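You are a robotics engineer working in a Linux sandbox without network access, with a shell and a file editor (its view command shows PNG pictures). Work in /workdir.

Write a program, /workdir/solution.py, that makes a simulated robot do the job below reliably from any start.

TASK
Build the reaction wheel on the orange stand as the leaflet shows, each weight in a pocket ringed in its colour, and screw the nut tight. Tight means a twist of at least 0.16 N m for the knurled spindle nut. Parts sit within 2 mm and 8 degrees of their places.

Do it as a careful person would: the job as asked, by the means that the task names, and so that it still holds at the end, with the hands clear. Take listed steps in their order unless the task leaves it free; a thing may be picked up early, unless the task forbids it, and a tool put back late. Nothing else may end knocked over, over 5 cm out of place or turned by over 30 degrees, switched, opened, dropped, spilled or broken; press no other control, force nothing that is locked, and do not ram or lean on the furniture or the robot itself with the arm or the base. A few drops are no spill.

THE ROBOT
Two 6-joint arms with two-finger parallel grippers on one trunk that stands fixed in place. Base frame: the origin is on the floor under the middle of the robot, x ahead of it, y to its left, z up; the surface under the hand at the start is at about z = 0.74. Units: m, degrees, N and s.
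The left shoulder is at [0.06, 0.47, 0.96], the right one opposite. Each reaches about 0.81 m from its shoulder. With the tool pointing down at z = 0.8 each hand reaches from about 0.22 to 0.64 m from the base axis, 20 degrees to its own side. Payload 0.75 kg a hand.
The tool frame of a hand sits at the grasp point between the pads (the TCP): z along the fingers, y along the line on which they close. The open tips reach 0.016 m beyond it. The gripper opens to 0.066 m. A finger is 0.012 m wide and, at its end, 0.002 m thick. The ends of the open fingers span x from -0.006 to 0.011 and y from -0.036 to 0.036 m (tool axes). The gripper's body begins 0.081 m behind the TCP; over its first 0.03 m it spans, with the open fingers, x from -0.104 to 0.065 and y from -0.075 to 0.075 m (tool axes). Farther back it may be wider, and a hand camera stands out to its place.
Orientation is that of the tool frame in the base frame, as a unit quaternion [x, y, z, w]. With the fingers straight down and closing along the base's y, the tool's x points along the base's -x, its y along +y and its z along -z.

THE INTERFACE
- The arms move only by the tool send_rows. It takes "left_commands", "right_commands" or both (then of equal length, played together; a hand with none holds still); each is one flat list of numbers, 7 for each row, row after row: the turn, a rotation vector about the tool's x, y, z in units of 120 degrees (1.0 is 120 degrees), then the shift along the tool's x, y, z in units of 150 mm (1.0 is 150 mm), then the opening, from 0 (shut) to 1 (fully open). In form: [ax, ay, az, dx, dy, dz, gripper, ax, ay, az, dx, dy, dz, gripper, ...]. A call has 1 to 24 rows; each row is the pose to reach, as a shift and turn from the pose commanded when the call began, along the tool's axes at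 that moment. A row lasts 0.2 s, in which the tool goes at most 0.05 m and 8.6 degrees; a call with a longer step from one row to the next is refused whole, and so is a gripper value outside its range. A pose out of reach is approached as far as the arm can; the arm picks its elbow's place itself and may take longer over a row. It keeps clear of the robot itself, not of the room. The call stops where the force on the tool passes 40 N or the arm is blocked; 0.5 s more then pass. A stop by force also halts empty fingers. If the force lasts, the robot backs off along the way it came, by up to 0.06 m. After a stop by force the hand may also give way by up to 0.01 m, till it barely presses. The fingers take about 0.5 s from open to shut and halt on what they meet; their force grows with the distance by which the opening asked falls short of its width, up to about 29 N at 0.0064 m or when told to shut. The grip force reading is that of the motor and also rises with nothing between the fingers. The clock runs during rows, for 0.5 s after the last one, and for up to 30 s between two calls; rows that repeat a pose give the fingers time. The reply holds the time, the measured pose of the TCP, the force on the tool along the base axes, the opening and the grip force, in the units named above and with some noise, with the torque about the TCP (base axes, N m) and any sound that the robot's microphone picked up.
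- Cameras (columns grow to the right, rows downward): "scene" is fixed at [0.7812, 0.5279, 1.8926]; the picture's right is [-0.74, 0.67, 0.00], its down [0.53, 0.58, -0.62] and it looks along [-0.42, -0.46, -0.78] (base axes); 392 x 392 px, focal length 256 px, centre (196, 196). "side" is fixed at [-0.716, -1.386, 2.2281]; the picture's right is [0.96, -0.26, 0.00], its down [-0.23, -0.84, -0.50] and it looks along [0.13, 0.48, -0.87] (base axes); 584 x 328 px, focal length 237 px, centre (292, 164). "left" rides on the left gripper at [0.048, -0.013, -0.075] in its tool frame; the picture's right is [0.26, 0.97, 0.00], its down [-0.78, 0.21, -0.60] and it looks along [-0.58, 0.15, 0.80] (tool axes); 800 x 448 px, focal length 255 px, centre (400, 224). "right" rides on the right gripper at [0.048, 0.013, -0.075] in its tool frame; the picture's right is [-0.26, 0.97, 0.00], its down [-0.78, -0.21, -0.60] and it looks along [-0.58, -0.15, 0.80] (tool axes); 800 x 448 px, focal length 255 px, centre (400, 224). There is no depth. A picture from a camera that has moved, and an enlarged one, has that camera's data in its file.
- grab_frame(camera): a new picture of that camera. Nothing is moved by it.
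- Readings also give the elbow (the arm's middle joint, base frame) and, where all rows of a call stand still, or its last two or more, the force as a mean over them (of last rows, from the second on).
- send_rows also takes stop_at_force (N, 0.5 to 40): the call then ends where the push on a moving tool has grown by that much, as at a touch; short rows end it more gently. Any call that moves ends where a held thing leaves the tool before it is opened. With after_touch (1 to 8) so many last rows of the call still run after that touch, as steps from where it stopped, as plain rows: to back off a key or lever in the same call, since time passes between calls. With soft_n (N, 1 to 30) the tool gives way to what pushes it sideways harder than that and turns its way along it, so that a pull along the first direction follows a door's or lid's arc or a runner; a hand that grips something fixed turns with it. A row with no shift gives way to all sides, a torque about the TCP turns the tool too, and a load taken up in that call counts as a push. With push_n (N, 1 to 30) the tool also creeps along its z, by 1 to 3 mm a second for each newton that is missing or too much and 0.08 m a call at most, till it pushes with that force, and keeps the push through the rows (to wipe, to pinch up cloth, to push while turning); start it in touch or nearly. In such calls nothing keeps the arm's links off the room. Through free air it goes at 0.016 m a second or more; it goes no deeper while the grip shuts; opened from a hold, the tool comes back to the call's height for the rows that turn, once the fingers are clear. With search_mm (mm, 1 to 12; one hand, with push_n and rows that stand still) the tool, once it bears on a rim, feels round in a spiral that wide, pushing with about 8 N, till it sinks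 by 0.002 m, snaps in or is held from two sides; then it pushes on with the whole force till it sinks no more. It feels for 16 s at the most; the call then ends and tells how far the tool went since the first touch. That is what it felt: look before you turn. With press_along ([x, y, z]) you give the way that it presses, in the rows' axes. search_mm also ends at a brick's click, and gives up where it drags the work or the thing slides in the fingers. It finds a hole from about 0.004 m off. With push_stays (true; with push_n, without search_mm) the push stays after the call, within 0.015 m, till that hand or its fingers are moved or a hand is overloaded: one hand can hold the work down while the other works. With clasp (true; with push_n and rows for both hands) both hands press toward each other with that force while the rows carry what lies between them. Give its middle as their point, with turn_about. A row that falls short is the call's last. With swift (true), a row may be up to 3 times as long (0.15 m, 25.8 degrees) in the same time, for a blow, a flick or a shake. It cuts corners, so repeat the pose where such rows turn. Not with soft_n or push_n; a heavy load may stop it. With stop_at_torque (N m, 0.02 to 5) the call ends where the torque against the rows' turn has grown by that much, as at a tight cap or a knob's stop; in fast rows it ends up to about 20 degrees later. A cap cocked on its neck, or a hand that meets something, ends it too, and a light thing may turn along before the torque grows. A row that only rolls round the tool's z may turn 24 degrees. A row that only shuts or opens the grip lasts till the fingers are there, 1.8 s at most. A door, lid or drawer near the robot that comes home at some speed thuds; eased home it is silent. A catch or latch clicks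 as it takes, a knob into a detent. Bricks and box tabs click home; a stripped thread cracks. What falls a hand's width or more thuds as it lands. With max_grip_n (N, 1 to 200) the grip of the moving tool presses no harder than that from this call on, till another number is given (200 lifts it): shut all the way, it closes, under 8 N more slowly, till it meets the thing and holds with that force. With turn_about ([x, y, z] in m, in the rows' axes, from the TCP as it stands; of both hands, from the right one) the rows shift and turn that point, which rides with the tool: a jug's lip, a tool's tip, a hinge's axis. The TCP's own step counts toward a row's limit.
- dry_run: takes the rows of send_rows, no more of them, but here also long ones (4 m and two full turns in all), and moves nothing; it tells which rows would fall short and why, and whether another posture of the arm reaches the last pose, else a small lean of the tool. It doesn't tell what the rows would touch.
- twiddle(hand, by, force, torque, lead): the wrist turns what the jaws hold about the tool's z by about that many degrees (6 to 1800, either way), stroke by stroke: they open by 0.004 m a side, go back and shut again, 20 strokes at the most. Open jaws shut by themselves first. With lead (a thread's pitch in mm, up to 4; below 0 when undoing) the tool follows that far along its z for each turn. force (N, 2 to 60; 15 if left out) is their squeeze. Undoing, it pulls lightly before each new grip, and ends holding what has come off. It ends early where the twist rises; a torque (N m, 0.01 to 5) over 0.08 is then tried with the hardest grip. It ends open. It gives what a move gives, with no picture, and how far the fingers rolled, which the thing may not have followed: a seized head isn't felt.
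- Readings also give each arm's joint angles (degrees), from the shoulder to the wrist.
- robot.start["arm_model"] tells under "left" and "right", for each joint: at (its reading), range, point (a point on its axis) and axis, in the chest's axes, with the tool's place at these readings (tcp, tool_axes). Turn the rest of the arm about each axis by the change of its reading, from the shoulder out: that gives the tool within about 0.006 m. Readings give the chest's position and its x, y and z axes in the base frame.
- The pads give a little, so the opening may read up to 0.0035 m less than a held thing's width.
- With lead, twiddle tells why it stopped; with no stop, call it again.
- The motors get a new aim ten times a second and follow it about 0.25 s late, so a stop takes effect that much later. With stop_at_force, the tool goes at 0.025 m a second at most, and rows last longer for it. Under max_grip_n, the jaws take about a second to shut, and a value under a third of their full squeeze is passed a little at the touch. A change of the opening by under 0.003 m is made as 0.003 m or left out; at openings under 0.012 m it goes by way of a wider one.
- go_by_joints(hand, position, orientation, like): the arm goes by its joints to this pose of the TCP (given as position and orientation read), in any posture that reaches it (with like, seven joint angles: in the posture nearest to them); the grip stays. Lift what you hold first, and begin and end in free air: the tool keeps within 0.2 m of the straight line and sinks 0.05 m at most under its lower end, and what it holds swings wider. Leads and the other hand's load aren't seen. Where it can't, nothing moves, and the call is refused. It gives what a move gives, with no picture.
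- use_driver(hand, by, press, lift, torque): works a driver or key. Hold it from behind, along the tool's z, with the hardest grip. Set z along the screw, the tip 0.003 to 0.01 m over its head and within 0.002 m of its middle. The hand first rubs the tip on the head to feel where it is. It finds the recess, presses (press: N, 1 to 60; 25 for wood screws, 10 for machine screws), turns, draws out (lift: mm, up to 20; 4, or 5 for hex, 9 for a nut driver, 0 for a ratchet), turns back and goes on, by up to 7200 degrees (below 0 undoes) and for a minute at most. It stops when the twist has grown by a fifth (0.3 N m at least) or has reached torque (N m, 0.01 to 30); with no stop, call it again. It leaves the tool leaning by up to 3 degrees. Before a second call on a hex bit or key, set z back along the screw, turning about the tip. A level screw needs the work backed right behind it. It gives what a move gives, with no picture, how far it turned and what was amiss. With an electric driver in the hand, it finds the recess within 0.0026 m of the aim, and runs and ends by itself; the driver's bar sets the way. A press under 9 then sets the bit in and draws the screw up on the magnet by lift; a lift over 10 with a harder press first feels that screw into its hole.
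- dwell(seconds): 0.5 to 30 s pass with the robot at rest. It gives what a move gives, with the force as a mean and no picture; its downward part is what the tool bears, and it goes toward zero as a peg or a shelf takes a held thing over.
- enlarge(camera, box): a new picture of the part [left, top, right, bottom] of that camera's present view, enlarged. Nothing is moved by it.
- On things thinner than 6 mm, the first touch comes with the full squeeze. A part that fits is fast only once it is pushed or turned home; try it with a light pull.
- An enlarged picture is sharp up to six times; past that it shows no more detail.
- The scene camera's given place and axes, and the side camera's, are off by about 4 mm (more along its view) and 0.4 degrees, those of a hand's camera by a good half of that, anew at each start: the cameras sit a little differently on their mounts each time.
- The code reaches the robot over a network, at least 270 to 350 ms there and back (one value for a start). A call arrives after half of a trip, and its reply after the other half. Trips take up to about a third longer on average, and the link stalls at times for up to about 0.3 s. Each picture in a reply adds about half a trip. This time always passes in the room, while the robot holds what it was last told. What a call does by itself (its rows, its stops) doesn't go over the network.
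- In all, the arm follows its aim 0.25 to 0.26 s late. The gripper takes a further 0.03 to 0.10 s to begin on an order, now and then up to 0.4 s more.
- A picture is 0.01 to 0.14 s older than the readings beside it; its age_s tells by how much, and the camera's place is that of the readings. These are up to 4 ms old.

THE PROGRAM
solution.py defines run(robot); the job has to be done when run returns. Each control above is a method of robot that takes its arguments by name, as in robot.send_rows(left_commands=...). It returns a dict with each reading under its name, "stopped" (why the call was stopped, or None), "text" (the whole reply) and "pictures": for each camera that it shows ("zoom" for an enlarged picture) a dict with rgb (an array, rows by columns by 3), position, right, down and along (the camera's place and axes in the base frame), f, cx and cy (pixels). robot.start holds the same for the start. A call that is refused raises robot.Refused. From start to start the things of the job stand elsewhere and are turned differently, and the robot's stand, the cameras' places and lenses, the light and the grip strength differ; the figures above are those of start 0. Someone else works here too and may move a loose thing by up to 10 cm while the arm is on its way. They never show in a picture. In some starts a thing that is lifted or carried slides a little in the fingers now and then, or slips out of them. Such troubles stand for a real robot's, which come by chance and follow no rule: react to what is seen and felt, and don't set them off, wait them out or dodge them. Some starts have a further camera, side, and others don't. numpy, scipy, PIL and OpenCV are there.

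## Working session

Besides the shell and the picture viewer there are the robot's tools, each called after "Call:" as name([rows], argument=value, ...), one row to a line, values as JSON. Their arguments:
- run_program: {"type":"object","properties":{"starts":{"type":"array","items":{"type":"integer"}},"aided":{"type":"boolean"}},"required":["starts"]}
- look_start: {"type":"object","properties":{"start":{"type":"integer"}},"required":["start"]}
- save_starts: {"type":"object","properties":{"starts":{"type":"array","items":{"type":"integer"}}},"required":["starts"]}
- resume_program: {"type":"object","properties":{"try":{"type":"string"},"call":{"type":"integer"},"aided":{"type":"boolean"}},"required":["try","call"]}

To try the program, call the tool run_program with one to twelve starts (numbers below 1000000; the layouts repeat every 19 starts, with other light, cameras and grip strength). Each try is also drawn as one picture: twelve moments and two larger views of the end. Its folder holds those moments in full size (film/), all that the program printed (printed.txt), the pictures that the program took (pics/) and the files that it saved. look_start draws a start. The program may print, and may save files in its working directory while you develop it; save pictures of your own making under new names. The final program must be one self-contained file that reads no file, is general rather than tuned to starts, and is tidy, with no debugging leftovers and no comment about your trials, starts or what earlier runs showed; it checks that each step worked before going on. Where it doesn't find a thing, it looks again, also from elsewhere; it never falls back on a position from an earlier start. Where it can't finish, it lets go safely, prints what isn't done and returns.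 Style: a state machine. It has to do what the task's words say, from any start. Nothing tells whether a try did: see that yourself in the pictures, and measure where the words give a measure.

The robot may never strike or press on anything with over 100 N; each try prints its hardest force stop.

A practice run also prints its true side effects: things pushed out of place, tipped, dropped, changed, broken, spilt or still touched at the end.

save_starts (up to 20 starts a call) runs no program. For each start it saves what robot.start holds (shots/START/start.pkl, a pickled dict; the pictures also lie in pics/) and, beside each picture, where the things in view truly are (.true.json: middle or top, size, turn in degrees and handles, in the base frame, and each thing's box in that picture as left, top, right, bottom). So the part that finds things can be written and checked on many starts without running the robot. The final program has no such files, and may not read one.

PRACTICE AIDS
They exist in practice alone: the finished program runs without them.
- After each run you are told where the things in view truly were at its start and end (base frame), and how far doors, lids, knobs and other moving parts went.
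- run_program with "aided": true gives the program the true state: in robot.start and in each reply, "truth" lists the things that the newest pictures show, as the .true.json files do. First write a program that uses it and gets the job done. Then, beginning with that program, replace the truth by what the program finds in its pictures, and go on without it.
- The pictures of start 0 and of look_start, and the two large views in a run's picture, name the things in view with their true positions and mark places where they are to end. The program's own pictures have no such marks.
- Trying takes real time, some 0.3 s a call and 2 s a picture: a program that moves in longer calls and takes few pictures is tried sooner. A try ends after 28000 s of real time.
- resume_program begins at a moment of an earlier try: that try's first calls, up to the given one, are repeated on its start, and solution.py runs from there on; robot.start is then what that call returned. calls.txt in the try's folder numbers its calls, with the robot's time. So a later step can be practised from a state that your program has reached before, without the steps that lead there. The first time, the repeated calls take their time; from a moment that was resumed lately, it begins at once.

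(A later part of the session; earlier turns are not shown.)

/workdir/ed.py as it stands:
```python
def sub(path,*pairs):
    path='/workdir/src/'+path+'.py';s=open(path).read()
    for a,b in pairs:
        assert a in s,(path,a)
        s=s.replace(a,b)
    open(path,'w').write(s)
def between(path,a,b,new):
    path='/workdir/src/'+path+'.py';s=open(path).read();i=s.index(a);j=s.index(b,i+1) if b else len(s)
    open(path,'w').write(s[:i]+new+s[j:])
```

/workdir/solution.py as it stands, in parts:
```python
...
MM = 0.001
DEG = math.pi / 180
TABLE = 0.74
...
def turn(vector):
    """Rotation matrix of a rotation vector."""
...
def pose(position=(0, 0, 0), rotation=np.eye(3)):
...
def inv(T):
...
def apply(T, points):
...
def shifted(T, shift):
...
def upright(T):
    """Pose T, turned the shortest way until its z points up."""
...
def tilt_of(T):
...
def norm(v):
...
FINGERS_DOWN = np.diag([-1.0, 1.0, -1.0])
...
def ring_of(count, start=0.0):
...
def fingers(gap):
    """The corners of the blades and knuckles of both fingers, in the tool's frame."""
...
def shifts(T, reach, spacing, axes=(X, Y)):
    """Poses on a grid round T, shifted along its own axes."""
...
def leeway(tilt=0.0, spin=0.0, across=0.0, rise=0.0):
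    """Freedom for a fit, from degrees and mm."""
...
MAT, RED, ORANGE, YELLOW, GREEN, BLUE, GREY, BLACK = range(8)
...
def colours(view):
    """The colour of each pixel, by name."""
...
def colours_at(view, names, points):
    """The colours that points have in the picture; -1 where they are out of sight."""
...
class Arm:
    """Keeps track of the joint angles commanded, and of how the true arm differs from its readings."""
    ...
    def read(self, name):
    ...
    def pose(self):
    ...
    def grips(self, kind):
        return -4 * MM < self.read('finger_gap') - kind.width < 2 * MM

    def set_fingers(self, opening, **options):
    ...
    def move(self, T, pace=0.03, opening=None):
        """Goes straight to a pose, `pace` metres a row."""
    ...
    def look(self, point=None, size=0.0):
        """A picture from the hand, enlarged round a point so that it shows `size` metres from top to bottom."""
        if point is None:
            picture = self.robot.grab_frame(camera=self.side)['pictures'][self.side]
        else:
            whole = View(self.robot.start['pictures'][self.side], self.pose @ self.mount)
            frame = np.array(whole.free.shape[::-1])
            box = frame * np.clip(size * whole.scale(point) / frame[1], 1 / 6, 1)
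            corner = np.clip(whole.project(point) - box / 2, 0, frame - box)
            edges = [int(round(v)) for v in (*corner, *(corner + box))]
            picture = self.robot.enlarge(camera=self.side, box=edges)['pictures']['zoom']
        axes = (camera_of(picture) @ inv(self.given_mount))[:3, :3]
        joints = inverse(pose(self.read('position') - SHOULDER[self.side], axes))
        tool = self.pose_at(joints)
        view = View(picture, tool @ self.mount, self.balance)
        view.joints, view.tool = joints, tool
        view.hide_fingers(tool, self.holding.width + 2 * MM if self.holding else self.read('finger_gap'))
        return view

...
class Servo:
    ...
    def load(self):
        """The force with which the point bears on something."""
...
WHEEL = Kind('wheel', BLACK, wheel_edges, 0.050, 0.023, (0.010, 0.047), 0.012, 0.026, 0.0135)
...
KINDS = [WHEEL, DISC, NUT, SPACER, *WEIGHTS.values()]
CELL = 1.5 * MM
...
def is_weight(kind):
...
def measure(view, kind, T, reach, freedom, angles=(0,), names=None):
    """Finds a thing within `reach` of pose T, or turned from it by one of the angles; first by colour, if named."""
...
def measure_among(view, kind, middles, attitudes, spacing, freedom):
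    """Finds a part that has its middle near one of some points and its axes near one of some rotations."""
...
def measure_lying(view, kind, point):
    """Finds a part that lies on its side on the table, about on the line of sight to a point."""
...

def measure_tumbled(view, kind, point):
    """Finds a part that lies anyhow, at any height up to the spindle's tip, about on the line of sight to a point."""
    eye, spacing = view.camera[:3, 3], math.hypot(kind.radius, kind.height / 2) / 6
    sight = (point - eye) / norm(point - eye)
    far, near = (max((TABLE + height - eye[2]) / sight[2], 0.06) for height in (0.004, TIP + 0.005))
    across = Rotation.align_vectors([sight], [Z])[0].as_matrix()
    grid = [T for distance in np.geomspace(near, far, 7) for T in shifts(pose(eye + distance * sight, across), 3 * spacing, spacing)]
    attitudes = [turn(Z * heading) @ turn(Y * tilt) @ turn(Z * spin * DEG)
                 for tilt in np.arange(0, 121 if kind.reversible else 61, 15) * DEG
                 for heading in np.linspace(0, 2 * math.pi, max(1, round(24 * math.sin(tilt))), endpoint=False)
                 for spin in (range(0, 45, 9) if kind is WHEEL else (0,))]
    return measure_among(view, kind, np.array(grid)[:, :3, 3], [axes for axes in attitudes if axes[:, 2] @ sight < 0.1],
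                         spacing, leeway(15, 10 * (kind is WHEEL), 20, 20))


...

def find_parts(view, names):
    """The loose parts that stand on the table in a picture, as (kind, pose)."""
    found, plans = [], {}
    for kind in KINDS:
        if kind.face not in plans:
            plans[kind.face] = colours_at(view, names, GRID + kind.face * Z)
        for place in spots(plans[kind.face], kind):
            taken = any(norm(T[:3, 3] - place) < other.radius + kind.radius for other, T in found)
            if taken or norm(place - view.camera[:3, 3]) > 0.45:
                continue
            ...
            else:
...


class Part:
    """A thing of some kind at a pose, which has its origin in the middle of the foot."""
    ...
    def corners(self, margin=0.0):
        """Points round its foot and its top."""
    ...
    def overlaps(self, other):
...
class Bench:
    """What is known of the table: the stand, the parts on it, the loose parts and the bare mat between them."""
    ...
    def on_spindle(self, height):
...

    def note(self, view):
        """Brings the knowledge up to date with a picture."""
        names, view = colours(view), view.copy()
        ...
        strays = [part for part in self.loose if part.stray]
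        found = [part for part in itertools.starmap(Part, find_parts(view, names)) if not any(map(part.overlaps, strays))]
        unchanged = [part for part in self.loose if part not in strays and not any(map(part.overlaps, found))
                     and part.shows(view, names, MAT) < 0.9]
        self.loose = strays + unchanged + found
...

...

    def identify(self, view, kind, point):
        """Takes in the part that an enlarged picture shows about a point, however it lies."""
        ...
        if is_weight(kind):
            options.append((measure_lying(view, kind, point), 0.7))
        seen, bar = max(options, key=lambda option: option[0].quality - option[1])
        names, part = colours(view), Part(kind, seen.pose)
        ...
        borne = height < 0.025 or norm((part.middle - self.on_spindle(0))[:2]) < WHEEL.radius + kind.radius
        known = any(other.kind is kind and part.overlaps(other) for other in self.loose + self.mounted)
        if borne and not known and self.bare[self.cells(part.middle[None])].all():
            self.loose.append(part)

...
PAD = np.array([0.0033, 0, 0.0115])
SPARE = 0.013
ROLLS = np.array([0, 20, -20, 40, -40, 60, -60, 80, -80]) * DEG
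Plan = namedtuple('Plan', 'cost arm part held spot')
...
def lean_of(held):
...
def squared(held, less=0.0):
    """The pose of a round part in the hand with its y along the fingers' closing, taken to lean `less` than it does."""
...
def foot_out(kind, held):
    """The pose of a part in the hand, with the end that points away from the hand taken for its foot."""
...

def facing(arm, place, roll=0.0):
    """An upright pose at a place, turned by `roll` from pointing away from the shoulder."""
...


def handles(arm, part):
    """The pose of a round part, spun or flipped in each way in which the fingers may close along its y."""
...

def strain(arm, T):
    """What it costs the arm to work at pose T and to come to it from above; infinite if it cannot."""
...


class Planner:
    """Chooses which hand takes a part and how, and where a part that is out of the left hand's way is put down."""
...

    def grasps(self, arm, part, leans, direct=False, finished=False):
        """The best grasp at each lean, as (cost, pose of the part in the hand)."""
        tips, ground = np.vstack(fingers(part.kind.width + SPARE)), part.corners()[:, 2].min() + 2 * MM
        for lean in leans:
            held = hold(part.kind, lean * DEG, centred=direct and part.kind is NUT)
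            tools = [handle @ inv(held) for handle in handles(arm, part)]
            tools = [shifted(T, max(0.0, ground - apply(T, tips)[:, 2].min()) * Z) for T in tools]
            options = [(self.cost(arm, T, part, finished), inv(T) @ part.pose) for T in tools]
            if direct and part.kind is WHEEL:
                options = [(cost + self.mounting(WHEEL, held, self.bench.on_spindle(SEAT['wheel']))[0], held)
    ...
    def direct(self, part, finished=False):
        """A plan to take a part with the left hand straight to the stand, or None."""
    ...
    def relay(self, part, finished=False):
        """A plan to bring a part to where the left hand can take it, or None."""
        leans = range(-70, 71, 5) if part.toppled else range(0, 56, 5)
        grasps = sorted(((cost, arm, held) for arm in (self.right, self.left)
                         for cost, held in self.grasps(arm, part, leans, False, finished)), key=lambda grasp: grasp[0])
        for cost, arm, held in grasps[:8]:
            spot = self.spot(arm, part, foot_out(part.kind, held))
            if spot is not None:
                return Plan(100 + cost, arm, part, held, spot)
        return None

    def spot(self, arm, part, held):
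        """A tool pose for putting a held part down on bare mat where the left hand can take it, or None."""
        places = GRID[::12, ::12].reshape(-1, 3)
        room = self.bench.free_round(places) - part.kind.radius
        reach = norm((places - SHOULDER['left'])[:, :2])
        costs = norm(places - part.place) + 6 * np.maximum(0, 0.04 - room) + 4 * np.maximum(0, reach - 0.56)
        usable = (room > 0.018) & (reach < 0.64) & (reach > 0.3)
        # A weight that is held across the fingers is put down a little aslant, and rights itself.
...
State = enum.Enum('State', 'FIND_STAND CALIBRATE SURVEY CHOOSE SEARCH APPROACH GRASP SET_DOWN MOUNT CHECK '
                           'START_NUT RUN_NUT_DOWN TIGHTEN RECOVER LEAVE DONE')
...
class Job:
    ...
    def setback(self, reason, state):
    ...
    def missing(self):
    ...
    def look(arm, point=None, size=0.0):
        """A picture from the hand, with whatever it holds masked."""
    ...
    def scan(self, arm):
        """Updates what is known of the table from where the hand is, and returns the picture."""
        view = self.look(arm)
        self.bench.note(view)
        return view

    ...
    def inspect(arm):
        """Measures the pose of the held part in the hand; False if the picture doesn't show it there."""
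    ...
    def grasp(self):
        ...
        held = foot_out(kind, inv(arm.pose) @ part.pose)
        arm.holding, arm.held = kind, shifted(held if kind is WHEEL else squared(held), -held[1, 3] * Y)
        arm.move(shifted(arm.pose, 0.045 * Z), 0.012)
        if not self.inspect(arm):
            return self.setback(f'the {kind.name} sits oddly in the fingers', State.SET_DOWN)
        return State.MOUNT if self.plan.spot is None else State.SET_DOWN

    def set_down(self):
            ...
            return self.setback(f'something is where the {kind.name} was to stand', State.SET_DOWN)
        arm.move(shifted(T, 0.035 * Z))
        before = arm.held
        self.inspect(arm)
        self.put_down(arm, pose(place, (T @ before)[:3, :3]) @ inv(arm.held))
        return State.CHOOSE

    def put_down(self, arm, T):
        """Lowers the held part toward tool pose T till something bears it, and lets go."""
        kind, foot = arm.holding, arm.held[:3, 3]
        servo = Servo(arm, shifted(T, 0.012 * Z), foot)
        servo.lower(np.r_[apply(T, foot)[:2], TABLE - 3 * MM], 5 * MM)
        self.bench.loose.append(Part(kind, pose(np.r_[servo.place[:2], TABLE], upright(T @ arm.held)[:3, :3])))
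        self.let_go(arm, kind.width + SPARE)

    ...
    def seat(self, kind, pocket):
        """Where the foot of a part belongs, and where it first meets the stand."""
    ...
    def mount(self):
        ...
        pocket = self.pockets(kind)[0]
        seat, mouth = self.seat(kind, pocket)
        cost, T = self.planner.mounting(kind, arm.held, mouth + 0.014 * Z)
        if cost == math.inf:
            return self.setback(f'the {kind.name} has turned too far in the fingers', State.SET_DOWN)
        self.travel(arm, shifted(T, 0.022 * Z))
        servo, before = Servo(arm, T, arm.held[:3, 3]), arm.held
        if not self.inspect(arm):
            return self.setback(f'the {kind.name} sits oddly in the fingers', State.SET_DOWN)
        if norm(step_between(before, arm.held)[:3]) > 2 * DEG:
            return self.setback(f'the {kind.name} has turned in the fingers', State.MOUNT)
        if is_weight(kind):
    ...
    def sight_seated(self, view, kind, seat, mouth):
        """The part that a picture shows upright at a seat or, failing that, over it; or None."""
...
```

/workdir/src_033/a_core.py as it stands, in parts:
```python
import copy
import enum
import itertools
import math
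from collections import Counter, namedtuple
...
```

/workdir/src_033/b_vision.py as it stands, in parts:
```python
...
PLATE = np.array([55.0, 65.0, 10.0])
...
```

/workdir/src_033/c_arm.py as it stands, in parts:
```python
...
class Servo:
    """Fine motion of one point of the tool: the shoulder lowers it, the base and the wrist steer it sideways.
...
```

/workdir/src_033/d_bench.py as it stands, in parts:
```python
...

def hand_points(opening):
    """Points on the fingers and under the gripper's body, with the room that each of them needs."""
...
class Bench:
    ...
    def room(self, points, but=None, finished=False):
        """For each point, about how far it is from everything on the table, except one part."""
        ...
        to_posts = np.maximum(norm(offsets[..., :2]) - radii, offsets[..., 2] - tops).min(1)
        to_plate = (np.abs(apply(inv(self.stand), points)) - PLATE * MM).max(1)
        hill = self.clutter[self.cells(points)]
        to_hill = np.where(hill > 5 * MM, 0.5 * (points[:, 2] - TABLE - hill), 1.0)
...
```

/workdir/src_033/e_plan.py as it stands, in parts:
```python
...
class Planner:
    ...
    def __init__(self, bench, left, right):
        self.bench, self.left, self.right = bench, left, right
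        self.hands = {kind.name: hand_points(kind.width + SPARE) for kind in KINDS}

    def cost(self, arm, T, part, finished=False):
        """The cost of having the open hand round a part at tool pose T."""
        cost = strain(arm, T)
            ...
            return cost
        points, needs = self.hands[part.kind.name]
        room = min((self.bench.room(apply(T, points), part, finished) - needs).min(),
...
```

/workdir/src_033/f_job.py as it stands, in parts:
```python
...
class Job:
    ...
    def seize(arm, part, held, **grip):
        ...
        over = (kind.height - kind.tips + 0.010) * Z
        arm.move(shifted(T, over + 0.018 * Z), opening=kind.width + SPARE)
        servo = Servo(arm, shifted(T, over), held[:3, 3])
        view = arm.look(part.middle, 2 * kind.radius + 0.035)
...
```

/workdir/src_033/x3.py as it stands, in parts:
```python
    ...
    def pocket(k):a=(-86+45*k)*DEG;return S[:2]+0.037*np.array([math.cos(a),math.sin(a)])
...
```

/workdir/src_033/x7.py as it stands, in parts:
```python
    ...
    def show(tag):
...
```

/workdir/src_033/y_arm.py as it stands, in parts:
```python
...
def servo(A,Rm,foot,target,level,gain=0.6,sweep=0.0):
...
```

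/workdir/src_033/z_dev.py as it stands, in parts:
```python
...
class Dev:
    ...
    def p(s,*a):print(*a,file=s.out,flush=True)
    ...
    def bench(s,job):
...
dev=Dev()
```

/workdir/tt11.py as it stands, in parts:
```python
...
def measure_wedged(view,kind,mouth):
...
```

```bash
cd /workdir; cat > p1.py <<'E'
from ed import *
sub('c_arm',
("        return -4 * MM < self.read('finger_gap') - kind.width < 2 * MM\n","        return self.read('finger_gap') > kind.width - 4 * MM\n"),
("self.holding.width + 2 * MM if self.holding else self.read('finger_gap'))","self.read('finger_gap') + 3.4 * MM * bool(self.holding))"))
sub('d_bench',
("def measure_tumbled(",'''def measure_wedged(view, kind, mouth):
    """Finds a weight that is stuck aslant in the mouth of a pocket."""
    grid = shifts(pose(mouth + 3.3 * MM * Z), 3 * MM, 1 * MM)
    attitudes = [turn(Z * heading * DEG) @ turn(Y * tilt * DEG) for tilt in (20, 35, 50, 65) for heading in range(0, 360, 10)]
    return measure_among(view, kind, np.array(grid)[:, :3, 3], attitudes, 1 * MM, leeway(10, 0, 1, 1))


def measure_tumbled('''),
('''    def note(self, view):
        """Brings the knowledge up to date with a picture."""''','''    def note(self, view, is_real):
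        """Brings the knowledge up to date with a picture. Parts that are new in it have to pass a test."""'''),
('''        found = [part for part in itertools.starmap(Part, find_parts(view, names)) if not any(map(part.overlaps, strays))]
''','''        found = [part for part in itertools.starmap(Part, find_parts(view, names))
                 if not any(map(part.overlaps, strays)) and (self.knows(part) or is_real(part))]
'''),
('''    def note(self''','''    def knows(self, part):
        return any(other.kind is part.kind and part.overlaps(other) for other in self.loose + self.mounted)

    def note(self'''),
('''    def identify(self, view, kind, point):''','''    def identify(self, view, kind, point, at_pocket=False):'''),
('''            options.append((measure_lying(view, kind, point), 0.7))
''','''            options.append((measure_wedged(view, kind, point), 0.65) if at_pocket else (measure_lying(view, kind, point), 0.7))
'''),
('''        known = any(other.kind is kind and part.overlaps(other) for other in self.loose + self.mounted)
        if borne and not known and''','''        if borne and not self.knows(part) and'''))
sub('e_plan',
('''def facing(''','''def endwise(held):
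    """Whether a part lies in the hand with its axis from finger to finger."""
    return abs(held[1, 2]) > 0.5


def must_lie(held):
    """Whether a part is held so that the hand cannot stand it on the table."""
    return endwise(held) or abs(held[2, 2]) < 0.25


def facing('''),
('''            options = [(self.cost(arm, T, part, finished), inv(T) @ part.pose) for T in tools]
''','''            options = [self.option(arm, T, part, finished) for T in tools]
'''),
('''    def grasps(''','''    def option(self, arm, T, part, finished):
        """A grasp at tool pose T, or a little higher in a tight place, as (cost, pose of the part in the hand)."""
        tools = [shifted(T, rise * MM * Z) for rise in ((0, 1.5, 3, 4.5) if part.stray else (0,))]
        return min(((self.cost(arm, T, part, finished) + 4 * k, inv(T) @ part.pose) for k, T in enumerate(tools)),
                   key=lambda option: option[0])

    def pinches(self, arm, part):
        """Grasps that only get a toppled weight out of a corner: from above, by its sides or by its ends."""
        heading = math.atan2(part.pose[1, 2], part.pose[0, 2])
        for yaw, lean, aside in itertools.product(range(0, 360, 90), range(-40, 41, 10), (-2, 0, 2)):
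            axes = turn(Z * (heading + yaw * DEG)) @ turn(-Y * lean * DEG) @ FINGERS_DOWN
            T = pose(part.middle - axes @ (PAD + aside * MM * X), axes)
            cost, held = self.option(arm, above(T, part, TABLE + 2 * MM), part, False)
            if cost < math.inf:
                yield cost + abs(aside), held

    def grasps('''),
('''        tips, ground = np.vstack(fingers(part.kind.width + SPARE)), part.corners()[:, 2].min() + 2 * MM
''','''        ground = part.corners()[:, 2].min() + 2 * MM
'''),
('''            tools = [handle @ inv(held) for handle in handles(arm, part)]
            tools = [shifted(T, max(0.0, ground - apply(T, tips)[:, 2].min()) * Z) for T in tools]
            options = [self.option(arm, T, part, finished) for T in tools]
''','''            options = [self.option(arm, above(handle @ inv(held), part, ground), part, finished)
                       for handle in handles(arm, part)]
'''),
('''def strain(''','''def above(T, part, level):
    """Tool pose T, lifted till the fingers that are open round a part stay above some level."""
    tips = apply(T, np.vstack(fingers(part.kind.width + SPARE)))
    return shifted(T, max(0.0, level - tips[:, 2].min()) * Z)


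def strain('''))
between('e_plan','''        leans = range(-70, 71, 5)''','''    def spot(''','''        leans = range(-70, 71, 5) if part.toppled else range(0, 56, 5)
        ways = [lambda arm: self.grasps(arm, part, leans, False, finished)]
        if part.toppled and is_weight(part.kind):
            ways.append(lambda arm: self.pinches(arm, part))
        for way in ways:
            grasps = [(cost, arm, held) for arm in (self.right, self.left) for cost, held in way(arm)]
            for cost, arm, held in sorted(grasps, key=lambda grasp: grasp[0])[:8]:
                spot = self.spot(arm, part, foot_out(part.kind, held))
                if spot is not None:
                    return Plan(100 + cost, arm, part, held, spot)
        return None

''')
between('e_plan','''        usable = (room > 0.018)''',None,'''        usable = (room > (0.04 if must_lie(held) else 0.018)) & (reach < 0.64) & (reach > 0.3)
        # A weight that is held across the fingers is put down a little aslant, and rights itself.
        crosswise = is_weight(part.kind) and not -10 * DEG < lean_of(held) < 30 * DEG
        if must_lie(held):
            footing = pose(Part(part.kind, held).middle + part.kind.radius * Z, FINGERS_DOWN)
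            ways = [(roll, footing, 0) for roll in ROLLS]
        elif crosswise:
            ways = [(roll * DEG, squared(held, slant * DEG), slant) for roll in range(-150, 151, 30) for slant in (0, 10, 20)]
        else:
            ways = [(roll, squared(held), 0) for roll in ROLLS[:5]]
        for place in places[usable][np.argsort(costs[usable])]:
            tools = [(facing(arm, place, roll) @ inv(footing), slant) for roll, footing, slant in ways]
            cost, T = min(((self.cost(arm, T, part) + 0.3 * slant, T) for T, slant in tools), key=lambda option: option[0])
            standing = Part(part.kind, pose(place) if is_weight(part.kind) else upright(T @ held))
            if cost < (22 if crosswise else 15) and self.direct(standing, finished=True):
                return T
        return None
''')
sub('f_job',
('''        view = self.look(arm)
        self.bench.note(view)
''','''        def is_real(part):
            close = self.look(arm, part.middle, 2 * part.kind.radius + 0.035)
            seen = measure(close, part.kind, part.pose, 3 * MM, leeway(0, 5 * (part.kind is WHEEL), 5, 3))
            dev.show('real', close, part.kind, seen, part.pose)  #dev
            return seen.quality > 0.6

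        view = self.look(arm)
        self.bench.note(view, is_real)
'''),
('''        arm.holding, arm.held = kind, shifted(held if kind is WHEEL else squared(held), -held[1, 3] * Y)
''','''        if not endwise(held):
            held = shifted(held if kind is WHEEL else squared(held), -held[1, 3] * Y)
        arm.holding, arm.held = kind, held
'''),
('''        if not self.inspect(arm):
            return self.setback(f'the {kind.name} sits oddly in the fingers', State.SET_DOWN)
        return State.MOUNT if''','''        if not self.inspect(arm):
            return self.setback(f'the {kind.name} sits oddly in the fingers', State.SET_DOWN)
        return State.MOUNT if'''),
('''        arm.move(shifted(T, 0.035 * Z))
        before = arm.held
        self.inspect(arm)
        self.put_down(arm, pose(place, (T @ before)[:3, :3]) @ inv(arm.held))
        return State.CHOOSE
''','''        arm.move(shifted(T, 0.035 * Z))
        before = arm.held
        if not must_lie(before):
            self.inspect(arm)
        self.put_down(arm, T @ before @ inv(arm.held))
        return State.CHOOSE
'''),
('''        kind, foot = arm.holding, arm.held[:3, 3]
''','''        kind, foot, standing = arm.holding, arm.held[:3, 3], not must_lie(arm.held)
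'''),
('''        self.bench.loose.append(Part(kind, pose(np.r_[servo.place[:2], TABLE], upright(T @ arm.held)[:3, :3])))
''','''        if standing:
            self.bench.loose.append(Part(kind, pose(np.r_[servo.place[:2], TABLE], upright(T @ arm.held)[:3, :3])))
'''),
('''            seat, mouth = self.seat(kind, pocket)
            part = self.sight_seated(view, kind, seat, mouth)
            if part and not any(other.kind is kind and part.overlaps(other) for other in self.bench.loose):
                break
        else:
''','''            seat, mouth = self.seat(kind, pocket)
            if is_weight(kind) and looks_empty(view, mouth):
                continue
            part = self.sight_seated(view, kind, seat, mouth)
            if part and not self.bench.knows(part):
                break
            if is_weight(kind) and kind.name in self.missing():
                self.bench.identify(self.left.look(mouth, 0.06), kind, mouth, at_pocket=True)
        else:
'''))
sub('d_bench',('''def find_parts(''','''def looks_empty(view, mouth):
    """Whether a picture shows nothing but the dark inside of a pocket."""
    points = mouth + np.vstack([radius * MM * ring_of(12) for radius in (2, 5)])
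    return (colours_at(view, colours(view), points) == BLACK).mean() > 0.9


def find_parts('''))
E
python3 p1.py && python3 build.py dev; cat > tt16.py <<'E'
import sys,time
__name__='x'
src=open('/workdir/solution.py').read().split('import pickle, time, traceback')[0];exec(src)
import pickle
np.set_printoptions(precision=1,suppress=True,linewidth=170)
K={k.name:k for k in KINDS}
def restore(run,call):
    d=pickle.load(open(f'/workdir/runs/{run}/snaps.pkl','rb'))[call][1];arms={}
    for k,a in d['arms'].items():
        A=arms[k]=Arm.__new__(Arm);A.side=k
        for n,v in a.items():setattr(A,n,v)
    b=Bench(d['stand']);b.bare=np.unpackbits(d['bare'])[:b.bare.size].reshape(b.bare.shape)>0
    b.clutter=1.8*CELL*cv2.distanceTransform((~b.bare).astype(np.uint8),cv2.DIST_L2,3)
    b.mounted=[Part(K[k],T) for k,T in d['mounted']];b.loose=[Part(K[k],T) for k,T in d['loose']]
    return b,Planner(b,arms['left'],arms['right'])
def tell(b,P,p):
    t=time.time();pl=P.direct(p) or P.relay(p)
    s='%s mid %s tilt %.0f: '%(p.kind.name,(p.middle-b.on_spindle(0))/MM,tilt_of(p.pose)/DEG)
    if pl:
        T=p.pose@inv(pl.held);s+='%s cost %.0f toollean %.0f rel %.0f endwise %d lie %d pad %s'%(pl.arm.side,pl.cost,math.acos(min(1,-T[2,2]))/DEG,lean_of(foot_out(p.kind,pl.held))/DEG,endwise(pl.held),must_lie(pl.held),apply(inv(pl.held),PAD)/MM)
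    return s+' %.1fs'%(time.time()-t)
E
cat > tt17.py <<'E'
exec(open('/workdir/tt16.py').read())
import glob
for d in sorted(glob.glob('/workdir/runs/033_start*')):
    run=d.split('/')[-1];S=pickle.load(open(d+'/snaps.pkl','rb'));got=set()
    for c in sorted(S):
        for j,(k,T) in enumerate(S[c][1]['loose']):
            key=(k,*np.round(T[:3,3]/.008).tolist())
            if Part(K[k],T).stray and key not in got and norm(T[:2,3]-S[c][1]['stand'][:2,3])<.11:
                got.add(key);b,P=restore(run,c);print(run,c,len(b.mounted),tell(b,P,b.loose[j]))
E
python3 tt17.py
```

```text
1770 lines
033_start0 256 3 brass weight mid [-17.9 -43.6  75. ] tilt 90: right cost 124 toollean 55 rel 35 endwise 0 lie 0 pad [ 1.3 -0.   2.6] 0.3s
033_start0 285 3 brass weight mid [-91.6 -18.7   7. ] tilt 90: left cost 124 toollean 25 rel 65 endwise 0 lie 0 pad [-1.   0.  17.2] 0.3s
033_start0 310 3 brass weight mid [-80.9  -0.1   7. ] tilt 90: left cost 116 toollean 35 rel 55 endwise 0 lie 0 pad [-1.3 -0.   2.6] 0.4s
033_start0 342 3 brass weight mid [-84.8  -0.2   7. ] tilt 90: left cost 116 toollean 35 rel 55 endwise 0 lie 0 pad [ 1.3  0.  17.4] 0.3s
033_start0 417 3 steel weight mid [-66.5  55.6   7. ] tilt 90:  0.5s
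033_start1 359 4 steel weight mid [-30.4 -24.1  77.5] tilt 49: left cost 137 toollean 14 rel 35 endwise 0 lie 0 pad [-3.4  0.  20.3] 0.3s
033_start18 231 2 brass weight mid [-100.7  -11.7    7. ] tilt 90: left cost 119 toollean 20 rel 70 endwise 0 lie 0 pad [ 0.8 -0.  17. ] 0.3s
033_start18 303 2 brass weight mid [20.9 61.  29.4] tilt 87: left cost 105 toollean 20 rel -20 endwise 1 lie 1 pad [-0.  0. 10.] 0.6s
033_start2 215 2 brass weight mid [-97.3   9.7   7. ] tilt 90: left cost 120 toollean 30 rel 60 endwise 0 lie 0 pad [ 1.2 -0.   2.7] 0.3s
033_start2 478 5 steel weight mid [-29.5  25.5  68.6] tilt 56:  0.6s
033_start3 311 3 brass weight mid [-28.7 -26.3  72. ] tilt 47: left cost 123 toollean 32 rel -15 endwise 0 lie 0 pad [-1.1 -0.1 15.2] 0.3s
033_start3 424 4 red weight mid [ 15.1 -11.6  71.8] tilt 73: left cost 119 toollean 10 rel 10 endwise 1 lie 1 pad [ 2.9 -0.1 10.9] 0.6s
033_start4 597 9 steel weight mid [-87.3 -45.2   7. ] tilt 90: left cost 123 toollean 25 rel 65 endwise 0 lie 0 pad [ 1.  -0.   2.8] 0.3s
033_start5 302 2 brass weight mid [-86.2  50.5   7. ] tilt 90: left cost 117 toollean 35 rel 55 endwise 0 lie 0 pad [-1.3  0.   2.6] 0.4s
033_start5 365 2 brass weight mid [-2.4 38.6 73.2] tilt 67: left cost 125 toollean 32 rel 35 endwise 0 lie 0 pad [-0.  -0.  17.4] 0.3s
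033_start5 387 2 brass weight mid [55.9 85.5  7. ] tilt 90: left cost 118 toollean 35 rel 55 endwise 0 lie 0 pad [-1.3 -0.  17.4] 0.3s
033_start6 340 3 steel weight mid [-97.7 -36.8   7. ] tilt 90: right cost 121 toollean 30 rel 60 endwise 0 lie 0 pad [ 1.2  0.  17.3] 0.3s
033_start7 338 4 steel weight mid [-26.3  27.7  70.1] tilt 11: left cost 15 toollean 8 rel 15 endwise 0 lie 0 pad [ 0.  -0.  16.6] 0.1s
033_start7 368 4 steel weight mid [-82.8  24.9   7. ] tilt 90: right cost 121 toollean 40 rel -50 endwise 0 lie 0 pad [ 1.5  0.  10.3] 0.4s
033_start8 413 5 steel weight mid [ 22.7 -24.6  75.2] tilt 51: right cost 114 toollean 51 rel 0 endwise 0 lie 0 pad [-0.   0.  15.5] 0.3s
033_start8 771 6 red weight mid [35.1 -3.3 73. ] tilt 56: left cost 118 toollean 10 rel 10 endwise 1 lie 1 pad [ 1.2  0.1 10.8] 0.7s
033_start9 612 9 steel weight mid [-51.2 -39.4  22.4] tilt 0: left cost 7 toollean 20 rel 20 endwise 0 lie 0 pad [ 0.  -0.  16.8] 0.1s
```

```bash
cd /workdir; cat > tt18.py <<'E'
exec(open('/workdir/tt16.py').read())
for run,c,kn in (('033_start0',417,'steel'),('033_start2',478,'steel')):
    b,P=restore(run,c);p=[p for p in b.loose if p.stray and kn in p.kind.name][0]
    print(apply(inv(b.stand),p.middle)/MM,p.pose[:3,2]*100,[(q.kind.name[:5],(q.middle-b.on_spindle(0))/MM) for q in b.loose+b.mounted if norm(q.middle-p.middle)<.06])
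    heading=math.atan2(p.pose[1,2],p.pose[0,2]);R=[]
    for yaw,lean,aside,rise in itertools.product(range(0,360,90),range(-40,41,10),(-2,0,2),(0,3,4.5)):
        axes=turn(Z*(heading+yaw*DEG))@turn(-Y*lean*DEG)@FINGERS_DOWN
        T=shifted(above(pose(p.middle-axes@(PAD+aside*MM*X),axes),p,TABLE+2*MM),rise*MM*Z)
        pts,needs=P.hands[p.kind.name];r=b.room(apply(T,pts),p)-needs
        R.append((round(r.min()/MM,1),yaw,lean,aside,rise,round(strain(P.left,T),1),round(strain(P.right,T),1),pts[r.argmin()]/MM))
    for r in sorted(R,key=lambda r:-r[0])[:6]:print(r)
    print([r for r in sorted(R,key=lambda r:-r[0]) if r[5]<99 or r[6]<99][:3])
E
python3 tt18.py
```

```text
[-65.7  56.5   7. ] [ 81.1 -58.5   0. ] [('steel', array([-66.5,  55.6,   7. ]))]
(np.float64(-0.9), 180, -40, 2, 4.5, inf, inf, array([  5., -14.,  16.]))
(np.float64(-1.0), 0, 0, -2, 4.5, np.float64(0.2), inf, array([-3., 14., 12.]))
(np.float64(-1.0), 0, 40, -2, 4.5, inf, inf, array([ 1., 14., 16.]))
(np.float64(-1.1), 0, 10, -2, 4.5, np.float64(0.2), inf, array([-1., 14., 16.]))
(np.float64(-1.1), 0, 40, 0, 4.5, inf, inf, array([ 3., 14., 16.]))
(np.float64(-1.2), 0, 10, -2, 3, np.float64(0.2), inf, array([-3., 14., 12.]))
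[(np.float64(-1.0), 0, 0, -2, 4.5, np.float64(0.2), inf, array([-3., 14., 12.])), (np.float64(-1.1), 0, 10, -2, 4.5, np.float64(0.2), inf, array([-1., 14., 16.])), (np.float64(-1.2), 0, 10, -2, 3, np.float64(0.2), inf, array([-3., 14., 12.]))]
[-29.4  25.6  68.6] [-66.9  49.3  55.6] [('steel', array([-29.5,  25.5,  68.6])), ('space', array([ 0.3, -0.3, 49.9])), ('wheel', array([ 0.2,  0.2, 66.5])), ('brass', array([ 1.4, 37.2, 69.8])), ('red w', array([-37.2,  -0.6,  69.3]))]
(np.float64(-0.4), 0, 0, 2, 4.5, inf, inf, array([ 9., 19., 10.]))
(np.float64(-0.4), 90, 0, -2, 4.5, np.float64(4.5), inf, array([-1., 14., 16.]))
(np.float64(-0.4), 90, 0, 0, 4.5, np.float64(4.5), inf, array([-1., 14., 16.]))
(np.float64(-0.4), 90, 0, 2, 4.5, np.float64(4.5), inf, array([-1., 14., 16.]))
(np.float64(-0.4), 270, 0, -2, 4.5, np.float64(4.6), inf, array([ -1., -16.,  16.]))
(np.float64(-0.4), 270, 0, 0, 4.5, np.float64(4.6), inf, array([ -1., -16.,  16.]))
[(np.float64(-0.4), 90, 0, -2, 4.5, np.float64(4.5), inf, array([-1., 14., 16.])), (np.float64(-0.4), 90, 0, 0, 4.5, np.float64(4.5), inf, array([-1., 14., 16.])), (np.float64(-0.4), 90, 0, 2, 4.5, np.float64(4.5), inf, array([-1., 14., 16.]))]
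```

```bash
cd /workdir; cat > p2.py <<'E'
from ed import *
sub('a_core',("import enum\n","import enum\nimport functools\n"))
sub('d_bench',("def hand_points(","@functools.cache\ndef hand_points("),
("        to_plate = (np.abs(apply(inv(self.stand), points)) - PLATE * MM).max(1)\n",
 "        to_plate = norm(np.maximum(np.abs(apply(inv(self.stand), points)) - PLATE * MM, 0))\n"))
sub('e_plan',
("        self.hands = {kind.name: hand_points(kind.width + SPARE) for kind in KINDS}\n",""),
('''    def cost(self, arm, T, part, finished=False):
        """The cost of having the open hand round a part at tool pose T."""''','''    def cost(self, arm, T, part, opening, finished=False):
        """The cost of having the open hand round a part at tool pose T."""'''),
("self.hands[part.kind.name]","hand_points(opening)"),
("self.cost(arm, T, part, finished) + 4 * k","self.cost(arm, T, part, opening, finished) + 4 * k"),
('''        tools = [shifted(T, rise * MM * Z)''','''        opening = opening_for(part, inv(T) @ part.pose)
        tools = [shifted(T, rise * MM * Z)'''),
("self.cost(arm, T, part) + 0.3 * slant","self.cost(arm, T, part, part.kind.width + SPARE) + 0.3 * slant"),
('''def facing(''','''def opening_for(part, held):
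    """How far the fingers open for a part. A weight that has toppled often leaves them little room."""
    if part.toppled and is_weight(part.kind):
        return (part.kind.height if endwise(held) else part.kind.width) + 8 * MM
    return part.kind.width + SPARE


def facing('''),
('''        for yaw, lean, aside in itertools.product(range(0, 360, 90), range(-40, 41, 10), (-2, 0, 2)):
            axes = turn(Z * (heading + yaw * DEG)) @ turn(-Y * lean * DEG) @ FINGERS_DOWN
            T = pose(part.middle - axes @ (PAD + aside * MM * X), axes)
''','''        for yaw, lean, aside in itertools.product(range(0, 360, 90), range(-40, 41, 10), (-2, -1, 0, 1, 2)):
            axes = turn(Z * (heading + yaw * DEG)) @ turn(-Y * lean * DEG) @ FINGERS_DOWN
            along = 1.5 * MM * axes[:, 0] if yaw % 180 else 3 * MM * part.pose[:3, 2]
            T = pose(part.middle + aside * along - axes @ PAD, axes)
'''),
("yield cost + abs(aside), held","yield cost + 2 * abs(aside), held"))
sub('f_job',("opening=kind.width + SPARE)\n        servo = Servo(arm, shifted(T, over)","opening=opening_for(part, held))\n        servo = Servo(arm, shifted(T, over)"))
E
python3 p2.py && python3 build.py dev;  python3 tt17.py | grep -v "  7\. \] tilt 90: [lr].*rel [4-7]"; grep -n "hand_points" src/f_job.py
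```

```text
1780 lines
033_start0 256 3 brass weight mid [-17.9 -43.6  75. ] tilt 90: right cost 124 toollean 55 rel 35 endwise 0 lie 0 pad [ 1.3 -0.   2.6] 0.3s
033_start0 417 3 steel weight mid [-66.5  55.6   7. ] tilt 90: left cost 114 toollean 10 rel -80 endwise 0 lie 1 pad [0.2 0.  4. ] 8.0s
033_start1 359 4 steel weight mid [-30.4 -24.1  77.5] tilt 49: left cost 131 toollean 34 rel 15 endwise 0 lie 0 pad [-3.4  0.  19.5] 0.3s
033_start18 303 2 brass weight mid [20.9 61.  29.4] tilt 87: left cost 105 toollean 20 rel -20 endwise 1 lie 1 pad [-0.  0. 10.] 0.9s
033_start2 478 5 steel weight mid [-29.5  25.5  68.6] tilt 56: left cost 121 toollean 0 rel -56 endwise 0 lie 0 pad [-2.5 -0.2 17.7] 0.9s
033_start3 311 3 brass weight mid [-28.7 -26.3  72. ] tilt 47: left cost 123 toollean 32 rel -15 endwise 0 lie 0 pad [-1.1 -0.1 15.2] 0.3s
033_start3 424 4 red weight mid [ 15.1 -11.6  71.8] tilt 73: left cost 119 toollean 10 rel 10 endwise 1 lie 1 pad [ 2.9 -0.1 10.9] 0.9s
033_start5 365 2 brass weight mid [-2.4 38.6 73.2] tilt 67: left cost 125 toollean 32 rel 35 endwise 0 lie 0 pad [-0.  -0.  17.4] 0.3s
033_start7 338 4 steel weight mid [-26.3  27.7  70.1] tilt 11: left cost 15 toollean 8 rel 15 endwise 0 lie 0 pad [ 0.  -0.  16.6] 0.1s
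033_start7 368 4 steel weight mid [-82.8  24.9   7. ] tilt 90: right cost 121 toollean 40 rel -50 endwise 0 lie 0 pad [ 1.5  0.  10.3] 0.4s
033_start8 413 5 steel weight mid [ 22.7 -24.6  75.2] tilt 51: right cost 111 toollean 51 rel 0 endwise 0 lie 0 pad [-0.   0.  15.5] 0.3s
033_start8 771 6 red weight mid [35.1 -3.3 73. ] tilt 56: left cost 130 toollean 31 rel 25 endwise 0 lie 0 pad [ 2.5  0.3 18.8] 0.3s
033_start9 612 9 steel weight mid [-51.2 -39.4  22.4] tilt 0: left cost 7 toollean 20 rel 20 endwise 0 lie 0 pad [ 0.  -0.  16.8] 0.1s
95:        points = hand_points(arm.opening if opening is None else max(opening, arm.opening))[0]
```

```bash
cd /workdir; X=x14 python3 build.py dev "job.setbacks>16"
```

```text
1799 lines
```

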